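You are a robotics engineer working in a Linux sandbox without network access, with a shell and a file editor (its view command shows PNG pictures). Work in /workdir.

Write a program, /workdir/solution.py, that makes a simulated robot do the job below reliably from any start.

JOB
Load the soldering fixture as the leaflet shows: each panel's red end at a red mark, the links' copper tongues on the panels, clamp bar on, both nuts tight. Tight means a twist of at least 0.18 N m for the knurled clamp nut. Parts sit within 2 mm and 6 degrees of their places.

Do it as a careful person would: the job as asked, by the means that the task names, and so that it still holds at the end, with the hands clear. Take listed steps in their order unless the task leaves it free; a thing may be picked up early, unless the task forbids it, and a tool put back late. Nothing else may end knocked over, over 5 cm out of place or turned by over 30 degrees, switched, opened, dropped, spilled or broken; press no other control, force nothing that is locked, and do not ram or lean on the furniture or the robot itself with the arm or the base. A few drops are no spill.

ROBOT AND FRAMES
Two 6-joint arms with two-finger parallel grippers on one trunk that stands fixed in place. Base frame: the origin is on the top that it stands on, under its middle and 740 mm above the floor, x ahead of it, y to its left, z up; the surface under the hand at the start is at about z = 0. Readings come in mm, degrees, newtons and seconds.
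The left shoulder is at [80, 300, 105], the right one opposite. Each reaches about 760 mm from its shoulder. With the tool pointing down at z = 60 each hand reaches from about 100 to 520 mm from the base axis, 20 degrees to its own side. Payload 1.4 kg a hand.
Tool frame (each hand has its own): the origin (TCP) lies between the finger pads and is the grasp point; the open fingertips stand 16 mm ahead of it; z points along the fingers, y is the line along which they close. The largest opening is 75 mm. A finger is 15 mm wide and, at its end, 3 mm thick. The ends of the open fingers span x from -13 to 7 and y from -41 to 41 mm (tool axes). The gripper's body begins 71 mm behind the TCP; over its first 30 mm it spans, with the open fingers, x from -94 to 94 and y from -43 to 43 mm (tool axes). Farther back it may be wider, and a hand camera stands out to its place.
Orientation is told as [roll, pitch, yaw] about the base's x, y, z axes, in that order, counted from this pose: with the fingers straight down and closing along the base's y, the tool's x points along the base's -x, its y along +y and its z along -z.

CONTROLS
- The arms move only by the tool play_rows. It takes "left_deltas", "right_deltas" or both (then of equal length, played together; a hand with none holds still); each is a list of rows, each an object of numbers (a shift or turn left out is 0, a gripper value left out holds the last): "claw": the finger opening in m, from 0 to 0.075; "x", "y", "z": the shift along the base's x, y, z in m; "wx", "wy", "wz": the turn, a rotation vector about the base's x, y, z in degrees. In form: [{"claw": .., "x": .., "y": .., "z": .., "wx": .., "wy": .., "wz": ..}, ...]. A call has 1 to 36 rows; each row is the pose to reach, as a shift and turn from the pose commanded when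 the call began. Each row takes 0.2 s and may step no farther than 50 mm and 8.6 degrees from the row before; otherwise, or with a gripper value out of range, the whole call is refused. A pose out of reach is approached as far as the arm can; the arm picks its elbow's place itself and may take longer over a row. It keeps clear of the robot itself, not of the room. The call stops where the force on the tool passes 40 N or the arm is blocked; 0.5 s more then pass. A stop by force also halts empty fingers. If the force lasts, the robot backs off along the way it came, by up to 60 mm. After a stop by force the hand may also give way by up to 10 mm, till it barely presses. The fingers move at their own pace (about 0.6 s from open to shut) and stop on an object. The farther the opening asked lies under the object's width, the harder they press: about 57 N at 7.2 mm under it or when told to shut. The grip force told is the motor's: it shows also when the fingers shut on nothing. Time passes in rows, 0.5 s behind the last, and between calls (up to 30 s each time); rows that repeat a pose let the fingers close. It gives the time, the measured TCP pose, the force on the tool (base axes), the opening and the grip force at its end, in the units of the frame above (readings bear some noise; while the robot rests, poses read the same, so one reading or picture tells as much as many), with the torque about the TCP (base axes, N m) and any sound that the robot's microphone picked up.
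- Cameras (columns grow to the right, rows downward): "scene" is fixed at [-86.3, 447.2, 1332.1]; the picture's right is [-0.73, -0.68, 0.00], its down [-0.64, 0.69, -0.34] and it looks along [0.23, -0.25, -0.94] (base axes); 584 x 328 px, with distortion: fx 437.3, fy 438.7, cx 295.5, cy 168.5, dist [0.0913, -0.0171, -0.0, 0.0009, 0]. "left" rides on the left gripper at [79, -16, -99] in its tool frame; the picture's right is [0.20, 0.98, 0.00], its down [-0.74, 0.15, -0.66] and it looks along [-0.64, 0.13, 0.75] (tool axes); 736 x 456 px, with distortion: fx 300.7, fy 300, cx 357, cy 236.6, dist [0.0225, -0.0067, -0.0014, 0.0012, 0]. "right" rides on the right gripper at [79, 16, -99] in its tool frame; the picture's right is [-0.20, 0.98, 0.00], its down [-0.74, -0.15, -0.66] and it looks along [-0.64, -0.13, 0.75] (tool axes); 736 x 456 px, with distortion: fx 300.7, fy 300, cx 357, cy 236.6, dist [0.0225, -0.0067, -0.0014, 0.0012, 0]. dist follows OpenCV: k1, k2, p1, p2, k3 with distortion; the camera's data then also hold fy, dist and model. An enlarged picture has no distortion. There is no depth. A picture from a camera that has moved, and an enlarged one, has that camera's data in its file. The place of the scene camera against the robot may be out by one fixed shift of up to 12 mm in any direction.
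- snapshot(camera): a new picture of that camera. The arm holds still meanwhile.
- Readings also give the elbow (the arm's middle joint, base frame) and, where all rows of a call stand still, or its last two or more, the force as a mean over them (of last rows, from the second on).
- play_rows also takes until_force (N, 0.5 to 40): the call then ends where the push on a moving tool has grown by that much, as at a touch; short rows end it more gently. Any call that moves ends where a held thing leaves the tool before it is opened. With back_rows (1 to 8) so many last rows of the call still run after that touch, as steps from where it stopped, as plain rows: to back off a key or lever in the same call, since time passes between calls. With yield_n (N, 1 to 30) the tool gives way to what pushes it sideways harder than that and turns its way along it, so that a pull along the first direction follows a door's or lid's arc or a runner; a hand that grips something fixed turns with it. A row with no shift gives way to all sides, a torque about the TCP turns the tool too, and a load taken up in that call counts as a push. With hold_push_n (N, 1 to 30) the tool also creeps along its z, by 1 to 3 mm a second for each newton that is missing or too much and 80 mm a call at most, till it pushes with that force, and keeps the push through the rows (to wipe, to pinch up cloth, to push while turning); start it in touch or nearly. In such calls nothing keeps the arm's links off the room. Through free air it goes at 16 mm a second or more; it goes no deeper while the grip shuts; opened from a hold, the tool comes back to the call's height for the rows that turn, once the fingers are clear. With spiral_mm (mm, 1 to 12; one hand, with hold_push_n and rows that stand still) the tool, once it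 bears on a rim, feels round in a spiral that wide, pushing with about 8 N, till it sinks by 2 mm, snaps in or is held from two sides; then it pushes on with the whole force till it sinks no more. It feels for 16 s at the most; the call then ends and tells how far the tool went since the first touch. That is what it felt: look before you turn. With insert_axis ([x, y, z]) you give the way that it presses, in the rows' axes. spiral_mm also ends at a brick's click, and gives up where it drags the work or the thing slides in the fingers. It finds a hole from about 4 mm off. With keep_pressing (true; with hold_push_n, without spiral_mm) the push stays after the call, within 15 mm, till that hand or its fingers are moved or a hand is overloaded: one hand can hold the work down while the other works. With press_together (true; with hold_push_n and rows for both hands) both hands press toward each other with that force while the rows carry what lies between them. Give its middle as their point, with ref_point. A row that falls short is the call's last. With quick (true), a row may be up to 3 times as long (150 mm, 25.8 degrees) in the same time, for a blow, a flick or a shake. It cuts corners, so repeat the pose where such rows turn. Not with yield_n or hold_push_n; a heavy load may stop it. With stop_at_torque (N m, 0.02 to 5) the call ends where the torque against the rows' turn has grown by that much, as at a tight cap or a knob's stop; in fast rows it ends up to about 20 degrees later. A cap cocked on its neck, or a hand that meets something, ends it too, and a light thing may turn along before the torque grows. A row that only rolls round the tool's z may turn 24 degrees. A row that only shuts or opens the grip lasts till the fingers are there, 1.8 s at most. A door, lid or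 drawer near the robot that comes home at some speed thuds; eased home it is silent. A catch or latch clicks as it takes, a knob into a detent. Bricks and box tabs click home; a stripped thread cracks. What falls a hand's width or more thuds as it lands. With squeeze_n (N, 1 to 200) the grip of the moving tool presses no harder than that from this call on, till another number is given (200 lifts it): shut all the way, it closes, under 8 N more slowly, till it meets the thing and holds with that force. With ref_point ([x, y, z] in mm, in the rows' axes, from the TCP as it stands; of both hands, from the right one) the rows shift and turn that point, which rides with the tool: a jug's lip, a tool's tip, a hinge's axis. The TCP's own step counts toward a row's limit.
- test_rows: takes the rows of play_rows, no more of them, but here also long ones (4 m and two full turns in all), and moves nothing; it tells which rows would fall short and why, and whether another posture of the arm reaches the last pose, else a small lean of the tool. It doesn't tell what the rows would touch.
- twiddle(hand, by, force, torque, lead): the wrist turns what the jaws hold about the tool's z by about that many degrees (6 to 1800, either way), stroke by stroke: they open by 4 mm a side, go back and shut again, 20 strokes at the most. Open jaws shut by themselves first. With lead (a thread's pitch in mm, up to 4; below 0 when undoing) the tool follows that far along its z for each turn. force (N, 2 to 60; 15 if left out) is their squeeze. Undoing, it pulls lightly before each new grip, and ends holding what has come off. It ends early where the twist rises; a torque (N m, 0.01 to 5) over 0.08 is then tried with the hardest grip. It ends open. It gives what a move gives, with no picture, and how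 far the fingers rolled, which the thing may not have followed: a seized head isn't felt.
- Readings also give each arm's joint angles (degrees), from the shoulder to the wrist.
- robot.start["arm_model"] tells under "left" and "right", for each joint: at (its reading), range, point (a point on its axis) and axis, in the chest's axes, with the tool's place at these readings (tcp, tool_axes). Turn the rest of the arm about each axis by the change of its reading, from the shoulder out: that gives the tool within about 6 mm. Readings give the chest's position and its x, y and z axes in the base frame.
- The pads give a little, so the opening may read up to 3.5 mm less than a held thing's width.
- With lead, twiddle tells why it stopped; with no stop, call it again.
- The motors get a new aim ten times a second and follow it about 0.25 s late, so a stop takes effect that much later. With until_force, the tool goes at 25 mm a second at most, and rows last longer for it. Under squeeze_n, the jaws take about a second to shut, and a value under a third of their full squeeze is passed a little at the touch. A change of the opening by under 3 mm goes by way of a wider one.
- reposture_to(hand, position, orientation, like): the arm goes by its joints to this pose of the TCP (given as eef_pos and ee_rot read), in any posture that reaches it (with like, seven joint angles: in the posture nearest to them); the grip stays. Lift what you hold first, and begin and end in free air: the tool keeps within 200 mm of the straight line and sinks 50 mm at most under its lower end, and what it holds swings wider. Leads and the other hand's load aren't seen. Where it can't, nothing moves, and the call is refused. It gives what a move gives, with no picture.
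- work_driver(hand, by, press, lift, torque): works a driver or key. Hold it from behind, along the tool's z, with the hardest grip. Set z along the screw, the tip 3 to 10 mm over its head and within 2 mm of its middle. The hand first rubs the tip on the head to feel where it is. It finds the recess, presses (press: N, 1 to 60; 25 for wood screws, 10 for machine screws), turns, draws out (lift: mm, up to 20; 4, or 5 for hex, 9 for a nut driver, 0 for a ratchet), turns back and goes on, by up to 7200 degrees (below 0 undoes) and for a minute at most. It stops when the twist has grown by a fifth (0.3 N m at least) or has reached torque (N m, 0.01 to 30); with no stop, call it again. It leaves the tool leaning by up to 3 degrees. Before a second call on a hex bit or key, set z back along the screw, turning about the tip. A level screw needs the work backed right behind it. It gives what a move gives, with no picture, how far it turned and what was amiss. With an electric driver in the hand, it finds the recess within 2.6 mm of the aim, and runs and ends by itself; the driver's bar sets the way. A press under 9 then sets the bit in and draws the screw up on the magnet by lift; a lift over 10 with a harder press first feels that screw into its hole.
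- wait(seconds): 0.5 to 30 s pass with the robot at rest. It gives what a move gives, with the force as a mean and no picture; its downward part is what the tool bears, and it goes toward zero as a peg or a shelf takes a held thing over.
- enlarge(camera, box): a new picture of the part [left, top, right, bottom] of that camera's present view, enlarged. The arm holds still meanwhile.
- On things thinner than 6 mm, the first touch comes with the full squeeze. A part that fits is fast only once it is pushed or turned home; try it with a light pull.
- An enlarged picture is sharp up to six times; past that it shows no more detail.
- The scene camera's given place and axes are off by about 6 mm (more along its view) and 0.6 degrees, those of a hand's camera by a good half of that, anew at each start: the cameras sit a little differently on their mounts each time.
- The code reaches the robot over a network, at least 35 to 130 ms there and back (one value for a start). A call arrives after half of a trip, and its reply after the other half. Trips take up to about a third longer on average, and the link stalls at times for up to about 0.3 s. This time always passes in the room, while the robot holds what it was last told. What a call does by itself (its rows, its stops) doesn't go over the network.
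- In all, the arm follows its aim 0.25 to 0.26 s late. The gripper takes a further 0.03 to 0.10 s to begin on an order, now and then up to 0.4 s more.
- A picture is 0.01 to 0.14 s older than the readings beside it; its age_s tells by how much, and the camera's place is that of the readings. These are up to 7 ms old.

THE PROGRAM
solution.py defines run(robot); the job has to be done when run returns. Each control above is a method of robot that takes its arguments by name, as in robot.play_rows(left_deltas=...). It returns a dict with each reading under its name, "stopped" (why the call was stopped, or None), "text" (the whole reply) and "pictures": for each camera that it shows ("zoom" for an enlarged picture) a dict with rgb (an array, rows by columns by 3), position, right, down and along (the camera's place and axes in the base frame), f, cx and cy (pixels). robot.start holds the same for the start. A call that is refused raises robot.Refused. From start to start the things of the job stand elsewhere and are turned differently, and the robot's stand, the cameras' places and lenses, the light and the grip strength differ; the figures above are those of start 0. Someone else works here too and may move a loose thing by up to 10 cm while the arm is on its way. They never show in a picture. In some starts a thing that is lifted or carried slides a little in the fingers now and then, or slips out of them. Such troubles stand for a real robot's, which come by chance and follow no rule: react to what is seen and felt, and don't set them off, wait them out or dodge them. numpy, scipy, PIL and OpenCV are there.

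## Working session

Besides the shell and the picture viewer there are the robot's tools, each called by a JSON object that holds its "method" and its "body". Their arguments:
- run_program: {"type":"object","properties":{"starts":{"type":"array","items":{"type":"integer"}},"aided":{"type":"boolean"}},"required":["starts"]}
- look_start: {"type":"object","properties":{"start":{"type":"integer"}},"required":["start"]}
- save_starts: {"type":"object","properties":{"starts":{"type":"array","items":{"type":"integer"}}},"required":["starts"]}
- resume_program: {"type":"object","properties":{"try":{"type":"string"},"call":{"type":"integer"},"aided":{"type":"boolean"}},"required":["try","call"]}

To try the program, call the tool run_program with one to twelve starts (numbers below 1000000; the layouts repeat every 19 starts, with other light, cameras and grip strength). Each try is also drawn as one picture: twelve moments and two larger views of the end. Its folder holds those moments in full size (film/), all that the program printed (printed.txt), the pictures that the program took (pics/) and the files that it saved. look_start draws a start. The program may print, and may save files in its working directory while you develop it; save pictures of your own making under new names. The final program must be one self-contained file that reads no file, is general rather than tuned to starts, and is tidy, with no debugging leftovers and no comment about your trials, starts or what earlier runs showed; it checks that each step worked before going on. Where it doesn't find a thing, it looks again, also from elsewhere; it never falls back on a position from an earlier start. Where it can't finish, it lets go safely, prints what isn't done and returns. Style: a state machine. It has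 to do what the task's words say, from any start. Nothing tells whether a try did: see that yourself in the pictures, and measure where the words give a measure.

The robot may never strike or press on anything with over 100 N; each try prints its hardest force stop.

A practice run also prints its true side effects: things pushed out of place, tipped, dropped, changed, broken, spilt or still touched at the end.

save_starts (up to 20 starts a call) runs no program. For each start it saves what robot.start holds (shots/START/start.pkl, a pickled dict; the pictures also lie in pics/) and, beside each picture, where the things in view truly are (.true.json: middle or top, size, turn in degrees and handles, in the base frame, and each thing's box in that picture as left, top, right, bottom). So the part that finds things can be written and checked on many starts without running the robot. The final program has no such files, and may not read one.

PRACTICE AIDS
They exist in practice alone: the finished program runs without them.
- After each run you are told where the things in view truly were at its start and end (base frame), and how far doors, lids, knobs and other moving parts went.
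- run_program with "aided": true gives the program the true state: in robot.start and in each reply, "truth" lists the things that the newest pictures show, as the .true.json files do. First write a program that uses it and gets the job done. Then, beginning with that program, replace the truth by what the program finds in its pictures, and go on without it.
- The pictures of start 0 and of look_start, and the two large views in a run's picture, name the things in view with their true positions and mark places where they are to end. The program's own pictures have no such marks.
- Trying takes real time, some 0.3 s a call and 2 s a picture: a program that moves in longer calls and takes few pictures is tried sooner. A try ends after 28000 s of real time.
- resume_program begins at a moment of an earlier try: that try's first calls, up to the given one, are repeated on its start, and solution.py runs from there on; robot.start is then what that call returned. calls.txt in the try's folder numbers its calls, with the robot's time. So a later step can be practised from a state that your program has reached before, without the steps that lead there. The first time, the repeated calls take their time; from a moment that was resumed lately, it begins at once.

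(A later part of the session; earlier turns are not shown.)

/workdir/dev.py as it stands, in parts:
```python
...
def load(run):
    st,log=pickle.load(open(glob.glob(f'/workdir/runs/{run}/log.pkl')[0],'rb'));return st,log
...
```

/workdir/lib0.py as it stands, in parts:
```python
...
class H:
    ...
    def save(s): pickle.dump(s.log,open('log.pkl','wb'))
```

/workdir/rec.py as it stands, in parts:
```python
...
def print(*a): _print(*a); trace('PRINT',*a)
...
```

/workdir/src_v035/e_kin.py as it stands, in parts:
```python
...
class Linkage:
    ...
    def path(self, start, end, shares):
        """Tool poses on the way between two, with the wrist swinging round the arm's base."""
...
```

```bash
cd /workdir && sed -n 330,620p src/i_job.py
```

```text
            part.jammed = tray_follows(before, after, part.pose, arm.pose @ self.held, suspected=part.jammed)
        if part.jammed:
            arm.move(goal, pace=4)
            self.let_go()
            self.place.setbacks += 2
            return State.CHOOSE
        return State.CARRY

    def holding(self):
        return self.held is not None and -4.5 < self.arm.opening - self.kind.width < 2

    def carry(self):
        top = max(CARRY_HEIGHT, self.bench.assembly.corners[:, 2].max() + 9)
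        goal = shift(z=self.kind.entry + 8 if self.plan.direct else 12) @ self.plan.goal
        self.arm.travel(goal @ inverse(self.held), top + inverse(self.held)[2, 3])
        return State.SEAT if self.plan.direct else State.SET_DOWN

    def see_held(self, view, others=()):
        """Finds how the part sits in the fingers; gives its pose in the base frame."""
        if not self.holding():
            raise Setback("the part has left the fingers")
        tool, shape = self.arm.pose, self.kind.shape
        doubt = (3, 3, 3, 2.5, 2.5, 2) if self.kind is NUTS else (4, 0.6, 2.5, 0.8, 3, 0.7)
        fit = locate(view, shape, [tool @ self.held], doubt, others, span=5)
        if not good(fit, 0.85):
            pivots = [tool @ shift(z=10) @ turn(y=angle) @ shift(z=drop - 10) @ self.held
                      for angle in (-24, -12, 0, 12, 24) for drop in (0, 5)]
            fits = [fit, locate(view, shape, pivots, 2 * np.array(doubt), others, span=12.5, finalists=5)]
            fit = max(filter(None, fits), key=lambda fit: fit.merit, default=None)
        trace("held", view, fit, tool @ self.held)
        if not good(fit, 0.6, 18):
            raise Setback("the part is not seen in the fingers")
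        self.held = inverse(tool) @ fit.world
        return fit.world

    def let_go(self):
        """Opens the fingers a little and lifts them clear of the part."""
        self.arm.set_opening(min(max(self.arm.opening, self.kind.width) + 10, FULL_OPENING))
        self.held = None
        rise = min(self.kind.height - self.kind.tip_height + 12, ROAMING_HEIGHT - self.arm.pose[2, 3])
        if rise > 0:
            self.arm.move(shift(z=rise) @ self.arm.pose, pace=12)

    def set_down(self):
        arm, part = self.arm, self.plan.part
        if self.failed_state is not State.SET_DOWN:
            self.see_held(arm.look(place_of(arm.pose @ self.held)))
        goal = self.plan.goal @ inverse(self.held)
        goal = shift(z=max(0.0, -apply(goal, (0, 0, FINGER_TIP))[2])) @ goal
        arm.move(shift(z=3) @ goal, pace=6)
        arm.touch_down(goal)
        trace("set down", difference(goal, arm.pose), arm.force)
        self.let_go()
        part.pose, part.merit, part.rim, self.failed_state = self.plan.goal, 0.0, (), None
        self.place.setbacks += 0.5
        return State.CHOOSE

    # Putting a part in its place.

    def near_stud(self):
        """The top of the stud that is nearer to the resting arm."""
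        return min(apply(self.bench.fixture, [(0, y, STUD_TOP) for y in (-STUD_Y, STUD_Y)]),
                   key=lambda stud: length(stud - self.arms[1].linkage.base))

    def see_bar_end(self, bar):
        """The hand that holds the bar sees neither hole, so the other one corrects its pose on the fixture."""
        helper, bench = self.arms[1], self.bench
        view = helper.look(0.8 * self.near_stud() + 0.2 * place_of(bench.fixture), zoom=2.2)
        hand = finger_shape(BARS.width), self.arm.pose
        fixture = bench.sight_fixture(helper, view, [hand, (BAR, bench.fixture @ bar)], learn=False)
        fit = locate(view, BAR, [fixture @ bar @ shift(x) for x in range(-21, 22, 3)], (10, 0.4, 0.8, 0.5, 0.5, 0.15),
                     [hand, (bench.assembly, fixture)], finalists=5)
        trace("bar end", view, fit, fixture @ bar, fit and fit.spread)
        if not good(fit, 0.45, 20) or fit.spread[0] > 1.5:
            raise Setback("the bar's end is not seen")
        return inverse(fixture) @ fit.world

    def gauge(self, second_look=True):
        """Looks at the held part and the fixture together; gives the poses of both."""
        arm, bench = self.arm, self.bench
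        if second_look:
            with contextlib.suppress(Setback):
                return self.gauge(second_look=False)
        view = arm.look(place_of(arm.pose @ self.held))
        fixture = bench.sight_fixture(arm, view, [(self.kind.shape, arm.pose @ self.held)])
        part = self.see_held(view, [(bench.assembly, fixture)])
        if self.kind is BARS:
            part = fixture @ self.see_bar_end(inverse(fixture) @ part)
            self.held = inverse(arm.pose) @ part
        return fixture, part

    def aim_part(self, fixture, part, height):
        """Moves the held part to this height over its place."""
        self.arm.move(shift(z=height) @ self.place.home(fixture, part) @ inverse(self.held), pace=4)

    def lower(self, fixture, part):
        """Lowers a lined-up part, feeling for the way in; tells whether it went home, else lifts it again."""
        kind, place = self.kind, self.place
        bottom = THREAD_START if kind is NUTS else 0.0
        aim = height = place.error(fixture, part)[2]
        for _ in range(6):
            entered = height + kind.span * math.radians(abs(place.error(fixture, part)[4])) < kind.entry - 3.5
            deeper = min(aim - 2, bottom - 1.5 if entered else max(kind.entry - 8, bottom - 1.5))
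            self.aim_part(fixture, part, height + deeper - aim)
            aim, (fixture, part) = deeper, self.gauge()
            height = place.error(fixture, part)[2]
            trace("push", place.error(fixture, part), aim, self.arm.force)
            if height - bottom < (kind.drop if height - aim > 4.5 else 0.8):
                if place.holds(fixture, shift(z=-height) @ part):
                    return True
            if height - aim > 9 or place.offset(fixture, part) > (3 if entered else 2 * kind.tolerance):
                break
        self.aim_part(fixture, part, height + kind.entry + 4 - aim)
        return False

    def post_helper(self):
        """Brings the resting hand to where it sees the bar's end; after a setback, to another such pose."""
        helper, stud = self.arms[1], self.near_stud()
        bar_end = stud + list(itertools.product((-12, 0, 12), (-18, 0, 18), (0, 15)))
        poses = list(lookouts(helper, stud + box(-40, 40, -50, 50, -30, 0), avoid=self.arm))[:6]
        poses = sorted(poses, key=lambda pose: not in_sight(helper, pose, bar_end).all())[:3]
        helper.travel(poses[int(self.place.setbacks) % len(poses)], ROAMING_HEIGHT, FULL_OPENING)

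    def seat(self):
        """Lines the part up just over its guides, then lowers it; if it catches, starts over."""
        kind = self.kind
        if kind is BARS:
            self.post_helper()
        for attempt in range(20):
            fixture, part = self.gauge()
            height, offset = self.place.error(fixture, part)[2], self.place.offset(fixture, part)
            trace("seat", self.place.error(fixture, part), offset, self.arm.force)
            if offset > kind.tolerance + 0.04 * attempt or height > kind.entry + 4.5:
                self.aim_part(fixture, part, kind.entry + (2.5 if offset < 6 else 8))
            elif self.lower(fixture, part):
                return State.TIGHTEN if kind is NUTS else State.VERIFY
        raise Setback("the part does not go into its place")

    def leave_on_stud(self):
        """From here on the nut counts as on its thread, no longer as a loose part."""
        self.bench.forget(self.plan.part)
        self.held, self.plan, self.place.screwing_arm = None, None, self.arm

    def nut_height(self, expected):
        """Looks at the nut on its stud; gives the pose of its seat and how far over it the nut is."""
        bench = self.bench
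        nut = self.place.pose @ shift(z=expected)
        view = self.arm.look(place_of(bench.fixture @ nut))
        fixture = bench.sight_fixture(self.arm, view, [(NUT, bench.fixture @ nut)])
        for aside, share in ((0.2, 0.8), (1.0, 0.6)):
            fit = locate(view, NUT, [fixture @ nut], (aside, aside, 4, 0.5, 0.5, 1), [(bench.assembly, fixture)])
            trace("nut", view, fit, fixture @ self.place.pose)
            if good(fit, share, 18) and self.place.offset(fixture, fit.world) < 3:
                height = self.place.error(fixture, fit.world)[2]
                return shift(*place_of(fit.world) - height * UP), height
        self.place.screwing_arm, self.last_seen = None, place_of(fixture @ nut)
        raise Setback("the nut is not seen on its stud")

    def turn_nut(self, axis, step, rows):
        """Turns the gripped nut clockwise, following its thread; tells whether the hand is still centred on it."""
        arm = self.arm
        start = inverse(axis) @ arm.pose
        poses = [axis @ turn(z=-angle) @ shift(z=-THREAD_PITCH * angle / 360) @ start
                 for angle in step * np.arange(1, rows + 1)]
        arm.follow(list(itertools.takewhile(arm.can_reach, poses)))
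        trace("turned", rows, difference(inverse(axis) @ arm.pose @ TOOL_DOWN, np.eye(4)), arm.force, arm.twist, arm.opening)
        return length(difference(arm.pose, axis)[:2]) < 4.5

    def stroke(self, seat, height, squeeze):
        """Turns the nut briskly while it is well over the bar, then step by step. Tells whether it is tight."""
        arm = self.arm
        arm.swivel(seat, stroke_start(arm, seat @ shift(z=height)), NUTS.opening)
        arm.set_opening(0, squeeze_n=squeeze)
        if abs(arm.opening - NUTS.width) > 4:
            raise Setback("the fingers missed the nut")
        free_rows = int(np.clip((height - NEAR_SEAT) / THREAD_PITCH * 360 / STROKE_STEP, 0, STROKE_ROWS))
        centred = self.turn_nut(seat, STROKE_STEP, free_rows)
        for _ in range(STROKE_ROWS - free_rows):
            if centred and arm.twist < TIGHT_READING:
                centred = self.turn_nut(seat, STROKE_STEP / 3, 2)
        tight = arm.twist >= TIGHT_READING
        arm.set_opening(NUTS.opening)
        return tight

    def tighten(self):
        """Turns the nut down until it bears on the bar and feels tight in two grips running."""
        place, height, proofs = self.place, THREAD_START, 0
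        if self.held is None:
            self.use(place.screwing_arm)
            over = stroke_start(self.arm, self.bench.fixture @ place.pose @ shift(z=THREAD_START + 12))
            self.arm.travel(over, ROAMING_HEIGHT, NUTS.opening)
            height = THREAD_START / 2
        else:
            self.turn_nut(shift(*place_of(self.arm.pose @ self.held)), 8, 12)
            self.arm.set_opening(NUTS.opening)
            self.leave_on_stud()
        for stroke in range(32):
            if stroke < 2 or stroke % 4 == 0 or height < NEAR_SEAT + 0.5:
                seat, height = self.nut_height(height)
            if stroke == 8 and height > THREAD_START - 1:
                place.screwing_arm, self.last_seen = None, place_of(seat)
                raise Setback("the nut does not take the thread")
            proofs = proofs + 1 if self.stroke(seat, height, squeeze=max(35, 2 * stroke)) else 0
            if proofs == 2:
                return State.VERIFY
            height = max(height - THREAD_PITCH * STROKE_STEP * STROKE_ROWS / 360, 0.0)
        raise Setback("the nut does not get tight")

    def verify(self):
        """Lets go and looks at the part from close by; where that view is unclear, an inspection decides."""
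        arm, bench, place = self.arm, self.bench, self.place
        self.let_go()
        view = arm.look(place_of(bench.fixture @ place.pose))
        fixture = bench.sight_fixture(arm, view, [(self.kind.shape, bench.fixture @ place.pose)])
        doubt = (1.5, 1.5, 3, 3, 3, 3) if self.kind is PANELS else (0.4, 0.4, 3, 0.7, 1, 1)
        fit = locate(view, self.kind.shape, [fixture @ place.pose], doubt, [(bench.assembly, fixture)])
        trace("verify", view, fit, fixture @ place.pose)
        certain = good(fit, 0.65, 18) and place.holds(fixture, fit.world)
        if good(fit, 0.9) and not place.holds(fixture, fit.world, slack=1.0):
            raise Setback("the part did not stay in its place")
        place.filled, place.play = True, inverse(fixture @ place.pose) @ fit.world if certain else shift()
        if self.plan:
            bench.forget(self.plan.part)
        self.plan = None
        bench.update_assembly()
        return State.CHOOSE if certain and (bench.open_places(self.kind) or self.kind is BARS) else State.INSPECT

    def inspect(self):
        """After each sort of part: is everything that was put in still there?"""
        bench = self.bench
        unchecked = [place for place in bench.places if place.filled and not bench.pinned(place)]
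        for attempt in range(6):
            points = apply(bench.fixture, np.vstack([apply(place.pose, box(-25, 25, -15, 15, 0, 10))
                                                     for place in unchecked]))
            arm = min(self.arms, key=lambda arm: length(points.mean(axis=0) - arm.linkage.base))
            view = self.look_from(arm, list(lookouts(arm, points))[max(attempt - 1, 0)])
            fixture = bench.sight_fixture(arm, view)
            unchecked = [place for place in unchecked if not bench.shows_filled(view, fixture, place)]
            trace("unchecked", [place.name for place in unchecked])
            if not unchecked:
                return State.CHOOSE
        for place in unchecked:
            print(f"The {place.name} is no longer in its place.")
            place.filled, place.setbacks = False, place.setbacks + 3
            self.last_seen = place_of(bench.fixture @ place.pose)
        bench.update_assembly()
        return State.CHOOSE

    # When a step has not worked, and the end.

    def recover(self):
        arm, bench = self.arm, self.bench
        if self.failed_state in (State.FIT_CAMERAS, State.FIND_FIXTURE, State.CALIBRATE_ARMS):
            return self.failed_state
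        fetching = self.failed_state in (State.APPROACH, State.SHOVE, State.STAND_UP, State.LOOSEN, State.GRASP)
        if self.plan and fetching:
            arm.failed_poses.append(self.plan.part.pose @ self.plan.grasp)
        if self.holding():
            arm.failed_poses.append(self.plan.goal @ self.plan.grasp)
            part = self.plan.part
            origin, part.pose = part.pose, arm.pose @ self.held
            self.plan = (relay_plan(bench, self.arms, part, self.place, [(arm, inverse(self.held), 0.0)])
                         or dataclasses.replace(self.plan, goal=origin, direct=False))
            part.pose = origin
            self.use(arm)
            return State.CARRY
        if self.plan and not fetching:
            self.lose_part(place_of(arm.pose))
        self.let_go()
        bench.scan(self.look_from(arm, at_height(arm.pose, ROAMING_HEIGHT)))
        return State.CHOOSE

    def finish(self):
        with contextlib.suppress(Setback):
            if self.holding():
                self.arm.touch_down(at_height(self.arm.pose, FINGER_TIP))
            self.let_go()
        for arm in self.arms:
            with contextlib.suppress(Setback):
                arm.park()
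        missing = [place.name for place in self.bench.places if not place.filled]
        print("Not done: " + ", ".join(missing) + "." if missing else "The fixture is loaded and both nuts are tight.")
        return State.DONE


def run(robot):
    Job(robot).run()
```

```bash
cd /workdir && cat > poses_of.py <<'E'
import sys,glob,json,os,numpy as np
d=sys.argv[1]; lo,hi=float(sys.argv[2]),float(sys.argv[3])
T={int(l.split()[0]):(float(l.split()[1]),l.split()[3]) for l in open(f'runs/{d}/calls.txt')}
def cam(f):
    j=json.load(open(f)); M=np.eye(4); M[:3,:3]=np.column_stack([j['right'],j['down'],j['along']]); M[:3,3]=j['position']; return M
mount={}
for s,y in (('left',-1),('right',1)):
    M=np.eye(4); M[:3,:3]=np.column_stack([[-0.2*y,0.98,0],[-0.74,-0.15*y,-0.66],[-0.64,-0.13*y,0.75]]); M[:3,3]=79,16*y,-99; mount[s]=M
for f in sorted(glob.glob(f'runs/{d}/pics/*.json'),key=lambda f:int(os.path.basename(f).split('_')[0])):
    n=int(os.path.basename(f).split('_')[0])
    if n in T and lo<=T[n][0]<=hi:
        M=cam(f); s=os.path.basename(f).split('_')[1].split('.')[0]
        t=(M@np.linalg.inv(mount[s]))[:3,3].round() if s in mount else ''
        print(n,T[n],os.path.basename(f),M[:3,3].round(),M[:3,2].round(2),t)
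E
python3 poses_of.py 075_start155 215 375; awk '$2>=215 && $2<=375' runs/075_start155/calls.txt | awk '{printf "%s:%s:%s ", $1,$2,substr($4,1,2)} END{print ""}'
```

```text
239 (217.0, 'test_rows') 239_right.json [154.  38. 185.] [-0.12  0.67 -0.73] [139. 121.  88.]
245 (217.7, 'test_rows') 245_zoom.json [149.  39. 146.] [-0.12  0.66 -0.74] 
253 (225.6, 'play_rows') 253_zoom.json [ 182. -236.  149.] [ 0.64 -0.1  -0.76] 
255 (226.6, 'enlarge') 255_zoom.json [ 183. -237.  139.] [ 0.64 -0.09 -0.76] 
258 (230.8, 'play_rows') 258_zoom.json [ 184. -238.  132.] [ 0.64 -0.08 -0.76] 
261 (235.8, 'play_rows') 261_zoom.json [ 182. -238.  146.] [ 0.64 -0.08 -0.77] 
264 (238.8, 'play_rows') 264_right.json [ 175. -259.  234.] [ 0.64  0.08 -0.76] [ 254. -249.  133.]
280 (248.2, 'test_rows') 280_right.json [ 206. -574.  183.] [ 0.65 -0.07 -0.76] [ 286. -582.   83.]
284 (248.7, 'test_rows') 284_zoom.json [ 207. -594.  154.] [ 0.65 -0.03 -0.76] 
288 (249.2, 'test_rows') 288_zoom.json [ 206. -595.  144.] [ 0.65 -0.03 -0.76] 
293 (257.0, 'snapshot') 293_zoom.json [ 292. -184.  162.] [ 0.09  0.66 -0.74] 
295 (260.6, 'play_rows') 295_zoom.json [ 292. -184.  152.] [ 0.08  0.66 -0.75] 
297 (261.8, 'play_rows') 297_zoom.json [ 293. -184.  153.] [ 0.08  0.66 -0.75] 
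299 (264.6, 'play_rows') 299_zoom.json [ 295. -185.  153.] [ 0.08  0.66 -0.75] 
301 (265.7, 'play_rows') 301_zoom.json [ 296. -184.  146.] [ 0.07  0.66 -0.75] 
303 (268.9, 'play_rows') 303_zoom.json [ 295. -184.  138.] [ 0.07  0.66 -0.75] 
306 (270.5, 'enlarge') 306_zoom.json [ 294. -185.  156.] [ 0.07  0.66 -0.75] 
324 (280.7, 'test_rows') 324_right.json [ 312. -381.  180.] [-0.12 -0.66 -0.74] [ 297. -462.   82.]
327 (281.1, 'test_rows') 327_zoom.json [ 313. -382.  151.] [-0.12 -0.65 -0.75] 
332 (281.7, 'test_rows') 332_zoom.json [ 310. -381.  146.] [-0.1  -0.64 -0.77] 
336 (287.2, 'play_rows') 336_zoom.json [ 313. -138.  162.] [-0.11 -0.64 -0.76] 
338 (288.9, 'play_rows') 338_zoom.json [ 314. -138.  156.] [-0.11 -0.63 -0.77] 
340 (289.9, 'test_rows') 340_zoom.json [ 313. -137.  156.] [-0.11 -0.63 -0.77] 
342 (290.2, 'test_rows') 342_zoom.json [ 313. -138.  150.] [-0.1  -0.63 -0.77] 
344 (290.4, 'test_rows') 344_zoom.json [ 313. -136.  143.] [-0.11 -0.63 -0.77] 
347 (290.8, 'test_rows') 347_zoom.json [ 313. -138.  141.] [-0.11 -0.63 -0.77] 
350 (291.2, 'test_rows') 350_zoom.json [ 313. -138.  160.] [-0.11 -0.62 -0.77] 
372 (298.0, 'test_rows') 372_right.json [  82. -389.  182.] [ 0.62  0.17 -0.76] [ 158. -368.   82.]
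404 (321.3, 'test_rows') 404_right.json [  87. -391.  180.] [ 0.6   0.22 -0.77] [ 162. -364.   79.]
417 (322.9, 'test_rows') 417_zoom.json [  88. -393.  147.] [ 0.61  0.23 -0.76] 
421 (330.3, 'play_rows') 421_zoom.json [  88. -390.  142.] [ 0.61  0.22 -0.76] 
426 (333.4, 'test_rows') 426_zoom.json [ 214. -240.  162.] [ 0.09  0.66 -0.74] 
428 (333.6, 'test_rows') 428_zoom.json [ 212. -240.  153.] [ 0.09  0.65 -0.75] 
430 (333.8, 'test_rows') 430_zoom.json [ 212. -239.  144.] [ 0.09  0.65 -0.75] 
432 (334.1, 'test_rows') 432_zoom.json [ 212. -240.  137.] [ 0.09  0.65 -0.75] 
435 (336.1, 'play_rows') 435_zoom.json [ 212. -240.  156.] [ 0.09  0.65 -0.76] 
458 (364.3, 'play_rows') 458_right.json [ 165. -451.  184.] [-0.08 -0.65 -0.75] [ 155. -531.   84.]
235:215.6:pl 236:215.7:sn 237:216.7:te 238:216.8:te 239:217.0:te 240:217.1:te 241:217.2:te 242:217.3:te 243:217.4:te 244:217.6:te 245:217.7:te 246:217.9:te 247:218.0:te 248:218.1:te 249:218.2:te 250:221.5:pl 251:221.6:sn 252:224.7:pl 253:225.6:pl 254:226.4:pl 255:226.6:en 256:227.7:pl 257:229.2:pl 258:230.8:pl 259:230.9:en 260:231.8:pl 261:235.8:pl 262:236.6:pl 263:236.8:en 264:238.8:pl 265:238.9:en 266:240.3:pl 267:240.4:en 268:241.5:pl 269:241.7:en 270:243.5:pl 271:243.6:en 272:244.9:pl 273:245.0:en 274:246.3:pl 275:247.3:pl 276:247.5:en 277:247.9:te 278:248.0:te 279:248.1:te 280:248.2:te 281:248.3:te 282:248.5:te 283:248.6:te 284:248.7:te 285:248.8:te 286:249.0:te 287:249.1:te 288:249.2:te 289:249.3:te 290:250.2:pl 291:255.2:pl 292:256.9:pl 293:257.0:sn 294:259.6:pl 295:260.6:pl 296:260.7:en 297:261.8:pl 298:263.0:pl 299:264.6:pl 300:264.8:en 301:265.7:pl 302:268.1:pl 303:268.9:pl 304:269.1:en 305:270.4:pl 306:270.5:en 307:271.9:pl 308:272.0:en 309:274.0:pl 310:274.1:en 311:275.5:pl 312:275.6:en 313:276.8:pl 314:276.9:en 315:278.3:pl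 316:279.3:pl 317:279.4:en 318:280.0:te 319:280.1:te 320:280.2:te 321:280.3:te 322:280.4:te 323:280.6:te 324:280.7:te 325:280.8:te 326:280.9:te 327:281.1:te 328:281.2:te 329:281.4:te 330:281.5:te 331:281.6:te 332:281.7:te 333:281.9:te 334:282.0:te 335:282.9:pl 336:287.2:pl 337:288.0:pl 338:288.9:pl 339:289.0:sn 340:289.9:te 341:290.1:te 342:290.2:te 343:290.3:te 344:290.4:te 345:290.6:te 346:290.7:te 347:290.8:te 348:290.9:te 349:291.1:te 350:291.2:te 351:291.3:te 352:291.4:te 353:291.5:te 354:291.7:te 355:291.8:te 356:291.9:te 357:292.1:te 358:292.2:te 359:292.3:te 360:292.4:te 361:292.6:te 362:292.7:te 363:292.8:te 364:292.9:te 365:293.1:te 366:293.2:te 367:293.3:te 368:293.4:te 369:294.3:pl 370:294.4:sn 371:297.7:pl 372:298.0:te 373:298.1:te 374:298.2:te 375:298.4:te 376:298.5:te 377:298.6:te 378:298.7:te 379:298.8:te 380:299.0:te 381:299.1:te 382:299.9:pl 383:300.1:en 384:301.2:pl 385:302.6:pl 386:304.2:pl 387:304.3:en 388:305.4:pl 389:308.2:pl 390:309.1:pl 391:309.2:en 392:311.7:pl 393:311.8:en 394:314.4:pl 395:314.6:en 396:316.6:pl 397:316.8:en 398:318.7:pl 399:319.7:pl 400:319.8:en 401:320.9:te 402:321.1:te 403:321.2:te 404:321.3:te 405:321.4:te 406:321.5:te 407:321.7:te 408:321.8:te 409:321.9:te 410:322.0:te 411:322.1:te 412:322.3:te 413:322.4:te 414:322.5:te 415:322.6:te 416:322.8:te 417:322.9:te 418:323.0:te 419:323.8:pl 420:328.9:pl 421:330.3:pl 422:330.4:sn 423:333.0:pl 424:333.1:te 425:333.2:te 426:333.4:te 427:333.5:te 428:333.6:te 429:333.7:te 430:333.8:te 431:333.9:te 432:334.1:te 433:334.9:pl 434:335.0:en 435:336.1:pl 436:337.0:pl 437:337.8:pl 438:339.2:pl 439:341.1:pl 440:341.2:en 441:342.1:pl 442:347.1:pl 443:348.5:pl 444:349.6:pl 445:349.7:en 446:351.8:pl 447:351.9:en 448:353.2:pl 449:353.3:en 450:355.4:pl 451:355.5:en 452:357.1:pl 453:357.2:en 454:358.7:pl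 455:359.7:pl 456:359.8:en 457:361.3:pl 458:364.3:pl 459:364.4:sn 460:368.5:pl 461:368.6:sn 462:370.8:pl 463:371.8:pl 464:372.0:en 465:373.1:pl 466:374.1:pl 
```

```bash
cd /workdir && cat > poses_of.py <<'E'
import sys,glob,json,os,numpy as np
d=sys.argv[1]; lo,hi=float(sys.argv[2]),float(sys.argv[3])
C=[(int(l.split()[0]),float(l.split()[1]),l.split()[3]) for l in open(f'runs/{d}/calls.txt')]
P=[c for c in C if c[2] in('snapshot','enlarge')]
def cam(f):
    j=json.load(open(f)); M=np.eye(4); M[:3,:3]=np.column_stack([j['right'],j['down'],j['along']]); M[:3,3]=j['position']; return M
mount={}
for s,y in (('left',-1),('right',1)):
    M=np.eye(4); M[:3,:3]=np.column_stack([[-0.2*y,0.98,0],[-0.74,-0.15*y,-0.66],[-0.64,-0.13*y,0.75]]); M[:3,3]=79,16*y,-99; mount[s]=M
F=[f for f in sorted(glob.glob(f'runs/{d}/pics/*.json'),key=lambda f:int(os.path.basename(f).split('_')[0])) if not os.path.basename(f).startswith('000')]
print(len(P),len(F))
for f,c in zip(F,P):
    if lo<=c[1]<=hi:
        M=cam(f); s=os.path.basename(f).split('_')[1].split('.')[0]
        t=(M@np.linalg.inv(mount[s]))[:3,3].round() if s in mount else ''
        print(c,os.path.basename(f),M[:3,3].round(),M[:3,2].round(2),t)
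E
python3 poses_of.py 075_start155 320 520 | head -50; awk '$2>=380 && $2<=470 && $4!="test_rows"' runs/075_start155/calls.txt | awk '{printf "%s:%s:%s ", $1,$2,substr($4,1,2)} END{print ""}'
```

```text
147 147
(422, 330.4, 'snapshot') 458_right.json [ 165. -451.  184.] [-0.08 -0.65 -0.75] [ 155. -531.   84.]
(434, 335.0, 'enlarge') 470_zoom.json [ 166. -455.  148.] [-0.09 -0.66 -0.75] 
(440, 341.2, 'enlarge') 476_zoom.json [ 176. -453.  141.] [-0.15 -0.65 -0.74] 
(445, 349.7, 'enlarge') 482_zoom.json [ 212. -356.  159.] [ 0.08  0.66 -0.75] 
(447, 351.9, 'enlarge') 484_zoom.json [ 215. -356.  153.] [ 0.08  0.65 -0.75] 
(449, 353.3, 'enlarge') 486_zoom.json [ 214. -356.  151.] [ 0.08  0.65 -0.75] 
(451, 355.5, 'enlarge') 488_zoom.json [ 215. -356.  142.] [ 0.08  0.65 -0.76] 
(453, 357.2, 'enlarge') 490_zoom.json [ 215. -356.  135.] [ 0.08  0.65 -0.76] 
(456, 359.8, 'enlarge') 493_zoom.json [ 216. -356.  152.] [ 0.07  0.65 -0.75] 
(459, 364.4, 'snapshot') 496_right.json [ 174. -258.  236.] [ 0.65  0.08 -0.76] [ 254. -248.  136.]
(461, 368.6, 'snapshot') 499_right.json [ 367. -248.  177.] [ 0.11  0.65 -0.75] [ 380. -168.   78.]
(464, 372.0, 'enlarge') 502_zoom.json [ 367. -248.  135.] [ 0.11  0.66 -0.74] 
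(470, 381.2, 'enlarge') 508_zoom.json [ 254. -270.  168.] [ 0.09  0.66 -0.74] 
(471, 382.7, 'enlarge') 509_zoom.json [246. 130. 237.] [-0.46 -0.47 -0.75] 
(473, 385.6, 'enlarge') 511_zoom.json [ 253. -271.  164.] [ 0.09  0.66 -0.74] 
(474, 386.9, 'enlarge') 512_zoom.json [246. 130. 238.] [-0.46 -0.47 -0.75] 
(476, 389.4, 'enlarge') 515_zoom.json [ 253. -271.  162.] [ 0.09  0.66 -0.74] 
(477, 390.8, 'enlarge') 516_zoom.json [246. 130. 238.] [-0.46 -0.47 -0.75] 
(479, 393.3, 'enlarge') 518_zoom.json [ 253. -271.  162.] [ 0.08  0.66 -0.75] 
(480, 394.7, 'enlarge') 519_zoom.json [246. 130. 238.] [-0.46 -0.47 -0.75] 
(482, 397.1, 'enlarge') 521_zoom.json [ 254. -271.  162.] [ 0.09  0.66 -0.75] 
(483, 398.6, 'enlarge') 522_zoom.json [246. 130. 238.] [-0.46 -0.47 -0.75] 
(485, 400.9, 'enlarge') 524_zoom.json [ 253. -272.  162.] [ 0.09  0.66 -0.75] 
(486, 402.5, 'enlarge') 525_zoom.json [246. 130. 238.] [-0.47 -0.47 -0.75] 
(488, 405.7, 'enlarge') 527_zoom.json [ 254. -272.  153.] [ 0.09  0.66 -0.75] 
(489, 407.2, 'enlarge') 528_zoom.json [245. 130. 238.] [-0.47 -0.47 -0.75] 
(491, 410.6, 'enlarge') 531_zoom.json [ 254. -272.  142.] [ 0.09  0.66 -0.75] 
(492, 412.4, 'enlarge') 532_zoom.json [245. 130. 238.] [-0.47 -0.47 -0.75] 
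(494, 414.8, 'enlarge') 534_zoom.json [ 253. -271.  141.] [ 0.09  0.66 -0.75] 
(495, 416.3, 'enlarge') 535_zoom.json [245. 130. 238.] [-0.47 -0.47 -0.75] 
(498, 419.9, 'enlarge') 538_zoom.json [ 254. -272.  159.] [ 0.09  0.65 -0.75] 
(502, 431.1, 'snapshot') 542_right.json [ 286. -422.  179.] [ 0.65 -0.11 -0.75] [ 366. -435.   80.]
(505, 433.6, 'enlarge') 546_zoom.json [ 282. -422.  142.] [ 0.66 -0.11 -0.74] 
(510, 440.8, 'enlarge') 551_zoom.json [200. -82. 173.] [ 0.53  0.39 -0.75] 
(512, 442.9, 'enlarge') 553_zoom.json [197. -81. 169.] [ 0.52  0.4  -0.76] 
(514, 444.2, 'enlarge') 555_zoom.json [197. -81. 166.] [ 0.51  0.4  -0.76] 
(516, 445.4, 'enlarge') 557_zoom.json [197. -80. 165.] [ 0.51  0.39 -0.76] 
(518, 446.6, 'enlarge') 559_zoom.json [198. -80. 166.] [ 0.51  0.4  -0.76] 
(520, 447.7, 'enlarge') 561_zoom.json [198. -81. 166.] [ 0.51  0.4  -0.76] 
(522, 449.1, 'enlarge') 563_zoom.json [198. -81. 162.] [ 0.51  0.39 -0.76] 
(525, 453.6, 'enlarge') 566_zoom.json [220.  37. 163.] [ 0.31 -0.55 -0.78] 
(530, 463.7, 'enlarge') 572_zoom.json [193.  12. 163.] [ 0.54 -0.35 -0.77] 
(543, 492.2, 'enlarge') 586_zoom.json [194.  11. 164.] [ 0.54 -0.34 -0.77] 
469:381.1:pl 470:381.2:en 471:382.7:en 472:385.5:pl 473:385.6:en 474:386.9:en 475:389.3:pl 476:389.4:en 477:390.8:en 478:393.2:pl 479:393.3:en 480:394.7:en 481:397.0:pl 482:397.1:en 483:398.6:en 484:400.8:pl 485:400.9:en 486:402.5:en 487:405.6:pl 488:405.7:en 489:407.2:en 490:410.5:pl 491:410.6:en 492:412.4:en 493:414.7:pl 494:414.8:en 495:416.3:en 496:418.7:pl 497:419.8:pl 498:419.9:en 499:426.5:pl 500:427.4:pl 501:431.0:pl 502:431.1:sn 503:432.4:pl 504:433.5:pl 505:433.6:en 506:434.7:pl 507:436.1:pl 508:437.2:pl 509:440.7:pl 510:440.8:en 511:442.8:pl 512:442.9:en 513:444.1:pl 514:444.2:en 515:445.3:pl 516:445.4:en 517:446.4:pl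 518:446.6:en 519:447.6:pl 520:447.7:en 521:449.0:pl 522:449.1:en 523:452.5:pl 524:453.5:pl 525:453.6:en 526:457.5:pl 527:459.1:pl 528:462.6:pl 529:463.6:pl 530:463.7:en 531:467.4:pl 532:469.1:pl 
```

```bash
cd /workdir && python3 poses_of.py 075_start155 275 312; sed -n '335,339p;368,373p' runs/075_start155/calls.txt; python3 -c "
from PIL import Image
a=[Image.open('runs/075_start155/pics/%s.png'%n) for n in ('372_right','404_right')]
im=Image.new('RGB',(a[0].width*2,a[0].height)); [im.paste(x,(i*a[0].width,0)) for i,x in enumerate(a)]; im.save('v155.png')"; echo; python3 poses_of.py 075_start156 40 130; echo; python3 poses_of.py 074_start143 380 700
```

```text
147 147
(312, 275.6, 'enlarge') 344_zoom.json [ 313. -136.  143.] [-0.11 -0.63 -0.77] 
(314, 276.9, 'enlarge') 347_zoom.json [ 313. -138.  141.] [-0.11 -0.63 -0.77] 
(317, 279.4, 'enlarge') 350_zoom.json [ 313. -138.  160.] [-0.11 -0.62 -0.77] 
(339, 289.0, 'snapshot') 372_right.json [  82. -389.  182.] [ 0.62  0.17 -0.76] [ 158. -368.   82.]
(370, 294.4, 'snapshot') 404_right.json [  87. -391.  180.] [ 0.6   0.22 -0.77] [ 162. -364.   79.]
(383, 300.1, 'enlarge') 417_zoom.json [  88. -393.  147.] [ 0.61  0.23 -0.76] 
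(387, 304.3, 'enlarge') 421_zoom.json [  88. -390.  142.] [ 0.61  0.22 -0.76] 
(391, 309.2, 'enlarge') 426_zoom.json [ 214. -240.  162.] [ 0.09  0.66 -0.74] 
(393, 311.8, 'enlarge') 428_zoom.json [ 212. -240.  153.] [ 0.09  0.65 -0.75] 
335 282.9 s play_rows
336 287.2 s play_rows
337 288.0 s play_rows
338 288.9 s play_rows
339 289.0 s snapshot
368 293.4 s test_rows
369 294.3 s play_rows
370 294.4 s snapshot
371 297.7 s play_rows
372 298.0 s test_rows
373 298.1 s test_rows

148 148
(20, 40.2, 'snapshot') 025_right.json [ 356. -210.  233.] [-0.21  0.66 -0.72] [ 330. -128.  137.]
(22, 45.6, 'snapshot') 028_right.json [129. -28. 234.] [ 0.67  0.12 -0.74] [211. -12. 136.]
(24, 48.9, 'snapshot') 030_right.json [  24. -124.  234.] [ 0.61  0.28 -0.74] [100. -90. 136.]
(26, 52.9, 'snapshot') 033_right.json [ 206. -239.  232.] [ 0.44 -0.52 -0.73] [ 260. -304.  135.]
(29, 60.5, 'snapshot') 037_left.json [208. 197. 246.] [ 0.39  0.42 -0.81] [256. 249. 139.]
(31, 63.6, 'snapshot') 039_left.json [376. 276. 189.] [-0.04  0.59 -0.81] [372. 348.  83.]
(34, 66.2, 'enlarge') 043_zoom.json [377. 276. 150.] [-0.04  0.59 -0.81] 
(42, 76.1, 'snapshot') 052_left.json [210. 117. 189.] [ 0.53  0.22 -0.82] [275. 144.  81.]
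(44, 79.7, 'snapshot') 055_left.json [258. 115. 210.] [ 0.29  0.25 -0.92] [292. 144.  89.]
(48, 85.0, 'enlarge') 060_zoom.json [225. 111. 164.] [ 0.49  0.3  -0.82] 
(56, 92.0, 'enlarge') 069_zoom.json [192. 112. 161.] [ 0.55  0.17 -0.82] 
(58, 94.2, 'enlarge') 071_zoom.json [195. 110. 147.] [ 0.55  0.17 -0.82] 
(60, 96.2, 'enlarge') 074_zoom.json [194. 109. 139.] [ 0.55  0.18 -0.81] 
(63, 98.6, 'enlarge') 077_zoom.json [194. 108. 151.] [ 0.54  0.19 -0.82] 
(66, 103.9, 'snapshot') 081_left.json [345. 354. 173.] [-0.06 -0.69 -0.72] [337. 268.  78.]
(69, 109.0, 'enlarge') 084_zoom.json [344. 355. 135.] [-0.05 -0.69 -0.72] 
(75, 117.5, 'enlarge') 092_zoom.json [196.  -2. 159.] [ 0.55  0.18 -0.82] 
(77, 119.5, 'enlarge') 094_zoom.json [195.  -4. 148.] [ 0.55  0.18 -0.81] 
(79, 121.5, 'enlarge') 096_zoom.json [195.  -3. 142.] [ 0.55  0.18 -0.81] 
(82, 124.0, 'enlarge') 100_zoom.json [196.  -4. 152.] [ 0.54  0.19 -0.82] 
(85, 128.5, 'snapshot') 103_left.json [314. 287. 191.] [-0.04  0.59 -0.81] [309. 359.  85.]

185 185
(474, 380.6, 'enlarge') 512_zoom.json [ 212. -359.  161.] [ 0.08  0.65 -0.76] 
(476, 383.6, 'enlarge') 514_zoom.json [ 215. -358.  154.] [ 0.08  0.63 -0.77] 
(478, 385.6, 'enlarge') 516_zoom.json [ 214. -358.  154.] [ 0.07  0.63 -0.77] 
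(480, 387.6, 'enlarge') 518_zoom.json [ 214. -358.  154.] [ 0.07  0.63 -0.77] 
(482, 389.4, 'enlarge') 520_zoom.json [ 215. -358.  155.] [ 0.07  0.64 -0.77] 
(484, 392.4, 'enlarge') 523_zoom.json [ 216. -358.  152.] [ 0.07  0.64 -0.77] 
(486, 394.3, 'enlarge') 525_zoom.json [ 216. -358.  152.] [ 0.08  0.64 -0.77] 
(488, 397.3, 'enlarge') 527_zoom.json [ 212. -360.  156.] [ 0.06  0.63 -0.77] 
(490, 399.5, 'enlarge') 529_zoom.json [ 214. -358.  156.] [ 0.07  0.64 -0.77] 
(492, 402.5, 'enlarge') 531_zoom.json [ 214. -358.  152.] [ 0.08  0.64 -0.77] 
(494, 404.3, 'enlarge') 533_zoom.json [ 215. -357.  152.] [ 0.08  0.64 -0.77] 
(496, 407.2, 'enlarge') 535_zoom.json [ 215. -358.  155.] [ 0.06  0.63 -0.77] 
(498, 409.2, 'enlarge') 537_zoom.json [ 215. -358.  155.] [ 0.06  0.64 -0.77] 
(500, 411.4, 'enlarge') 539_zoom.json [ 215. -358.  154.] [ 0.07  0.64 -0.77] 
(502, 414.4, 'enlarge') 542_zoom.json [ 214. -358.  151.] [ 0.08  0.64 -0.76] 
(504, 416.5, 'enlarge') 544_zoom.json [ 214. -358.  152.] [ 0.09  0.64 -0.76] 
(506, 419.7, 'enlarge') 546_zoom.json [ 214. -360.  157.] [ 0.07  0.64 -0.77] 
(508, 421.6, 'enlarge') 548_zoom.json [ 215. -359.  156.] [ 0.07  0.64 -0.77] 
(510, 424.4, 'enlarge') 550_zoom.json [ 215. -356.  153.] [ 0.08  0.63 -0.77] 
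(512, 426.2, 'enlarge') 552_zoom.json [ 214. -357.  152.] [ 0.09  0.63 -0.77] 
(514, 429.1, 'enlarge') 554_zoom.json [ 214. -358.  154.] [ 0.06  0.65 -0.76] 
(516, 431.1, 'enlarge') 556_zoom.json [ 215. -358.  154.] [ 0.07  0.64 -0.76] 
(518, 432.9, 'enlarge') 558_zoom.json [ 214. -358.  155.] [ 0.07  0.64 -0.77] 
(520, 435.6, 'enlarge') 560_zoom.json [ 213. -358.  145.] [ 0.08  0.64 -0.77] 
(522, 437.6, 'enlarge') 563_zoom.json [ 213. -358.  138.] [ 0.08  0.64 -0.77] 
(525, 440.8, 'enlarge') 566_zoom.json [ 215. -358.  160.] [ 0.07  0.63 -0.77] 
(528, 445.6, 'snapshot') 569_right.json [ 178. -256.  236.] [ 0.62  0.05 -0.78] [ 255. -250.  134.]
(531, 451.0, 'snapshot') 572_right.json [ 449. -105.  175.] [-0.1  -0.65 -0.76] [ 437. -185.   75.]
(534, 454.4, 'enlarge') 575_zoom.json [ 447. -102.  138.] [-0.1  -0.65 -0.75] 
(543, 465.9, 'enlarge') 585_zoom.json [ 282. -114.  168.] [-0.15 -0.65 -0.75] 
(544, 467.3, 'enlarge') 586_zoom.json [252. 128. 238.] [-0.48 -0.43 -0.76] 
(546, 469.7, 'enlarge') 588_zoom.json [ 280. -104.  164.] [-0.15 -0.65 -0.75] 
(547, 470.9, 'enlarge') 589_zoom.json [252. 128. 238.] [-0.48 -0.43 -0.76] 
(549, 472.5, 'enlarge') 591_zoom.json [ 280. -104.  156.] [-0.16 -0.65 -0.74] 
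(550, 473.9, 'enlarge') 592_zoom.json [252. 128. 238.] [-0.48 -0.43 -0.76] 
(552, 475.4, 'enlarge') 594_zoom.json [ 281. -104.  157.] [-0.15 -0.65 -0.74] 
(553, 477.0, 'enlarge') 595_zoom.json [252. 128. 238.] [-0.48 -0.43 -0.76] 
(555, 478.5, 'enlarge') 597_zoom.json [ 281. -105.  157.] [-0.15 -0.65 -0.74] 
(556, 480.1, 'enlarge') 598_zoom.json [252. 128. 238.] [-0.48 -0.43 -0.76] 
(558, 482.7, 'enlarge') 600_zoom.json [ 281. -106.  150.] [-0.15 -0.65 -0.75] 
(559, 484.2, 'enlarge') 601_zoom.json [252. 128. 238.] [-0.48 -0.43 -0.76] 
(561, 486.8, 'enlarge') 604_zoom.json [ 281. -106.  140.] [-0.15 -0.65 -0.75] 
(562, 488.5, 'enlarge') 605_zoom.json [252. 128. 238.] [-0.48 -0.43 -0.76] 
(564, 490.1, 'enlarge') 607_zoom.json [ 282. -106.  136.] [-0.16 -0.65 -0.74] 
(565, 491.6, 'enlarge') 608_zoom.json [252. 128. 238.] [-0.48 -0.43 -0.76] 
(568, 494.3, 'enlarge') 611_zoom.json [ 283. -104.  157.] [-0.16 -0.65 -0.75] 
(572, 508.4, 'snapshot') 615_right.json [ 219. -735.  184.] [ 0.51  0.4  -0.76] [ 282. -686.   83.]
(576, 514.3, 'enlarge') 620_zoom.json [ 248. -720.  164.] [ 0.31  0.34 -0.89] 
(585, 523.8, 'enlarge') 629_zoom.json [ 257. -400.  167.] [ 0.23 -0.08 -0.97] 
(592, 531.1, 'snapshot') 636_right.json [ 263. -397.  201.] [ 0.24 -0.11 -0.96] [ 291. -415.   77.]
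(594, 535.1, 'snapshot') 638_right.json [ 235. -484.  178.] [ 0.39  0.51 -0.77] [ 282. -422.   77.]
(597, 539.1, 'enlarge') 641_zoom.json [ 230. -484.  136.] [ 0.44  0.51 -0.74] 
(602, 546.2, 'enlarge') 647_zoom.json [202. -83. 178.] [ 0.52  0.36 -0.78] 
(604, 548.2, 'enlarge') 649_zoom.json [200. -83. 173.] [ 0.51  0.36 -0.78] 
(606, 549.4, 'enlarge') 651_zoom.json [201. -83. 173.] [ 0.5   0.37 -0.78] 
(608, 550.5, 'enlarge') 653_zoom.json [203. -84. 171.] [ 0.5   0.37 -0.79] 
(610, 552.0, 'enlarge') 655_zoom.json [204. -84. 166.] [ 0.5   0.37 -0.79] 
(613, 556.5, 'enlarge') 658_zoom.json [228.  34. 163.] [ 0.28 -0.56 -0.78] 
(619, 567.0, 'enlarge') 664_zoom.json [204.  10. 162.] [ 0.51 -0.38 -0.77] 
(632, 595.9, 'enlarge') 678_zoom.json [202.  12. 162.] [ 0.5  -0.39 -0.77] 
(649, 632.9, 'enlarge') 696_zoom.json [205.  10. 161.] [ 0.5  -0.37 -0.78] 
(654, 643.0, 'enlarge') 702_zoom.json [204.  11. 159.] [ 0.51 -0.38 -0.78] 
(666, 659.4, 'enlarge') 714_zoom.json [187. -27. 159.] [ 0.63 -0.08 -0.78] 
(685, 680.0, 'enlarge') 734_zoom.json [193. -67. 160.] [ 0.58  0.24 -0.78] 
(703, 699.5, 'enlarge') 752_zoom.json [194. -66. 162.] [ 0.58  0.23 -0.78] 
```

View /workdir/v155.png

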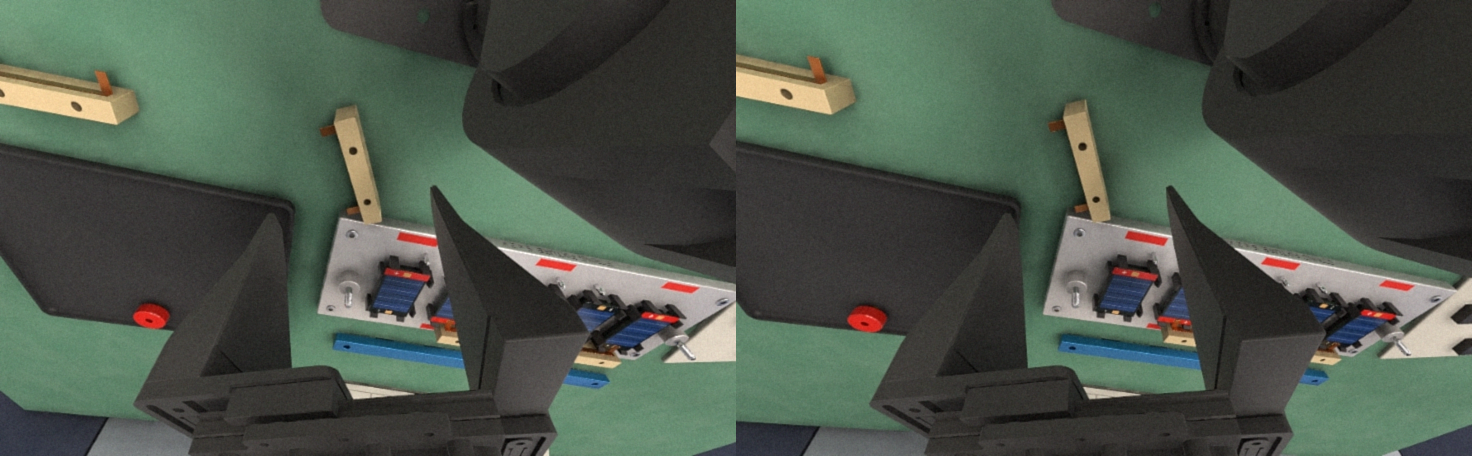

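```bash
cd /workdir && sed -n '580,596p' runs/074_start143/calls.txt; python3 -c "
from PIL import Image
fs=['074_start143/pics/629_zoom','074_start143/pics/636_right','075_start156/pics/052_left','075_start156/pics/077_zoom']
a=[Image.open('runs/%s.png'%n).resize((736,456)) for n in fs]
im=Image.new('RGB',(1472,912)); [im.paste(x,(i%2*736,i//2*456)) for i,x in enumerate(a)]; im.save('v143.png')"
cat > solution.py <<'E'
def run(robot):
    print(robot.start.get("text", "")[:900])
E
```

```text
580 517.5 s play_rows
581 518.9 s play_rows
582 519.9 s play_rows
583 522.7 s play_rows
584 523.7 s play_rows
585 523.8 s enlarge
586 525.6 s play_rows
587 527.4 s play_rows
588 528.4 s play_rows
589 529.2 s play_rows
590 530.2 s play_rows
591 531.0 s play_rows
592 531.1 s snapshot
593 535.1 s play_rows
594 535.1 s snapshot
595 537.6 s play_rows
596 539.0 s play_rows
```

{"method": "resume_program", "body": {"try": "075_start155", "call": 336}}

```text
start 155: the program ran to its end; ended at 287 s after 0 calls; force stops 0; side effects: none; picture: runs/076_start155/film.png
truly, at the start (base frame, mm): red-tipped solar panel middle [135.0, 119.0, 17.0], turned -73.0 degrees; red-tipped solar panel middle [163.0, 31.0, 17.0], turned 107.0 degrees; red-tipped solar panel middle [196.0, 138.0, 17.0], turned 107.0 degrees; tab link middle [165.0, -367.0, 11.0], turned 27.0 degrees; tab link middle [151.0, -534.0, 11.0], turned -88.0 degrees; tab link middle [295.0, -462.0, 15.0], turned -90.0 degrees; tab link middle [287.0, -589.0, 15.0], turned -175.0 degrees; clamp bar middle [379.0, -169.0, 6.0], turned 88.0 degrees; knurled clamp nut middle [365.0, -433.0, 12.0], turned 103.0 degrees; knurled clamp nut middle [361.0, -523.0, 12.0], turned -23.0 degrees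; leaflet middle [581.0, -210.0, 133.0], turned -94.0 degrees; black parts tray middle [297.0, -515.0, 5.0], turned -90.0 degrees; panel rest middle [210.0, 94.0, 8.0], turned -73.0 degrees
truly, at the end (base frame, mm): red-tipped solar panel middle [262.0, -248.0, 22.0], turned -180.0 degrees; red-tipped solar panel middle [262.0, -306.0, 22.0], turned 0.0 degrees; red-tipped solar panel middle [262.0, -190.0, 22.0], turned 0.0 degrees; red-tipped solar panel middle [262.0, -132.0, 22.0], turned 180.0 degrees; red-tipped solar panel middle [262.0, -74.0, 22.0], turned 0.0 degrees; tab link middle [165.0, -367.0, 11.0], turned 27.0 degrees; tab link middle [151.0, -534.0, 11.0], turned -88.0 degrees; tab link middle [296.0, -219.0, 23.0], turned -90.0 degrees; tab link middle [297.0, -103.0, 23.0], turned -90.0 degrees; clamp bar middle [379.0, -169.0, 6.0], turned 88.0 degrees; knurled clamp nut middle [365.0, -433.0, 12.0], turned 103.0 degrees; knurled clamp nut middle [361.0, -523.0, 12.0], turned -23.0 degrees; black parts tray middle [297.0, -515.0, 5.0], turned -90.0 degrees; panel rest middle [210.0, 94.0, 8.0], turned -73.0 degrees; leaflet middle [581.0, -210.0, 133.0], turned -94.0 degrees
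time_s: 287.2
left_eef_pos: [248.1, 493.9, 137.5]
left_ee_rot: [1.1, 0.8, -42.8]
left_force: [-0.4, -0.3, 0.0]
left_wrist_torque: [0.05, -0.02, 0.0]
left_grip_width: 46.2
left_finger_force: 0.0
left_joint angles: [-36.0, -0.2, 0.0, 102.1, 77.2, 91.0, -78.8]
left_elbow: [75.0, 310.8, 369.1]
right_eef_pos: [157.1, -367.5, 82.1]
right_ee_rot: [0.2, 1.0, 27.3]
right_force: [-1.4, -0.1, -1.0]
right_wrist_torque: [-0.01, 0.02, -0.01]
right_grip_width: 74.9
right_finger_force: 0.1
right_joint angles: [-18.4, -27.9, 0.0, 135.5, 73.3, 90.6, -45.7]
right_elbow: [-37.9, -267.1, 338.1]
right joints allow a turn about the tool's z of: [40.0, -30.0]
chest position: [-0.1, 0.1, 105.2]
chest axes: [[1.0, 0.0, 0.0], [0.0, 1.0, 0.0], [0.0, 0.0, 1.0]]
stops so far: 1
stopped in row 18 (right hand): the arm was blocked (arm near the robot's body); the commanded pose is now the measured one
```

```bash
cd /workdir && cp solution.py probe_text.py && cp final_074.py solution.py
```

```text
(no output)
```

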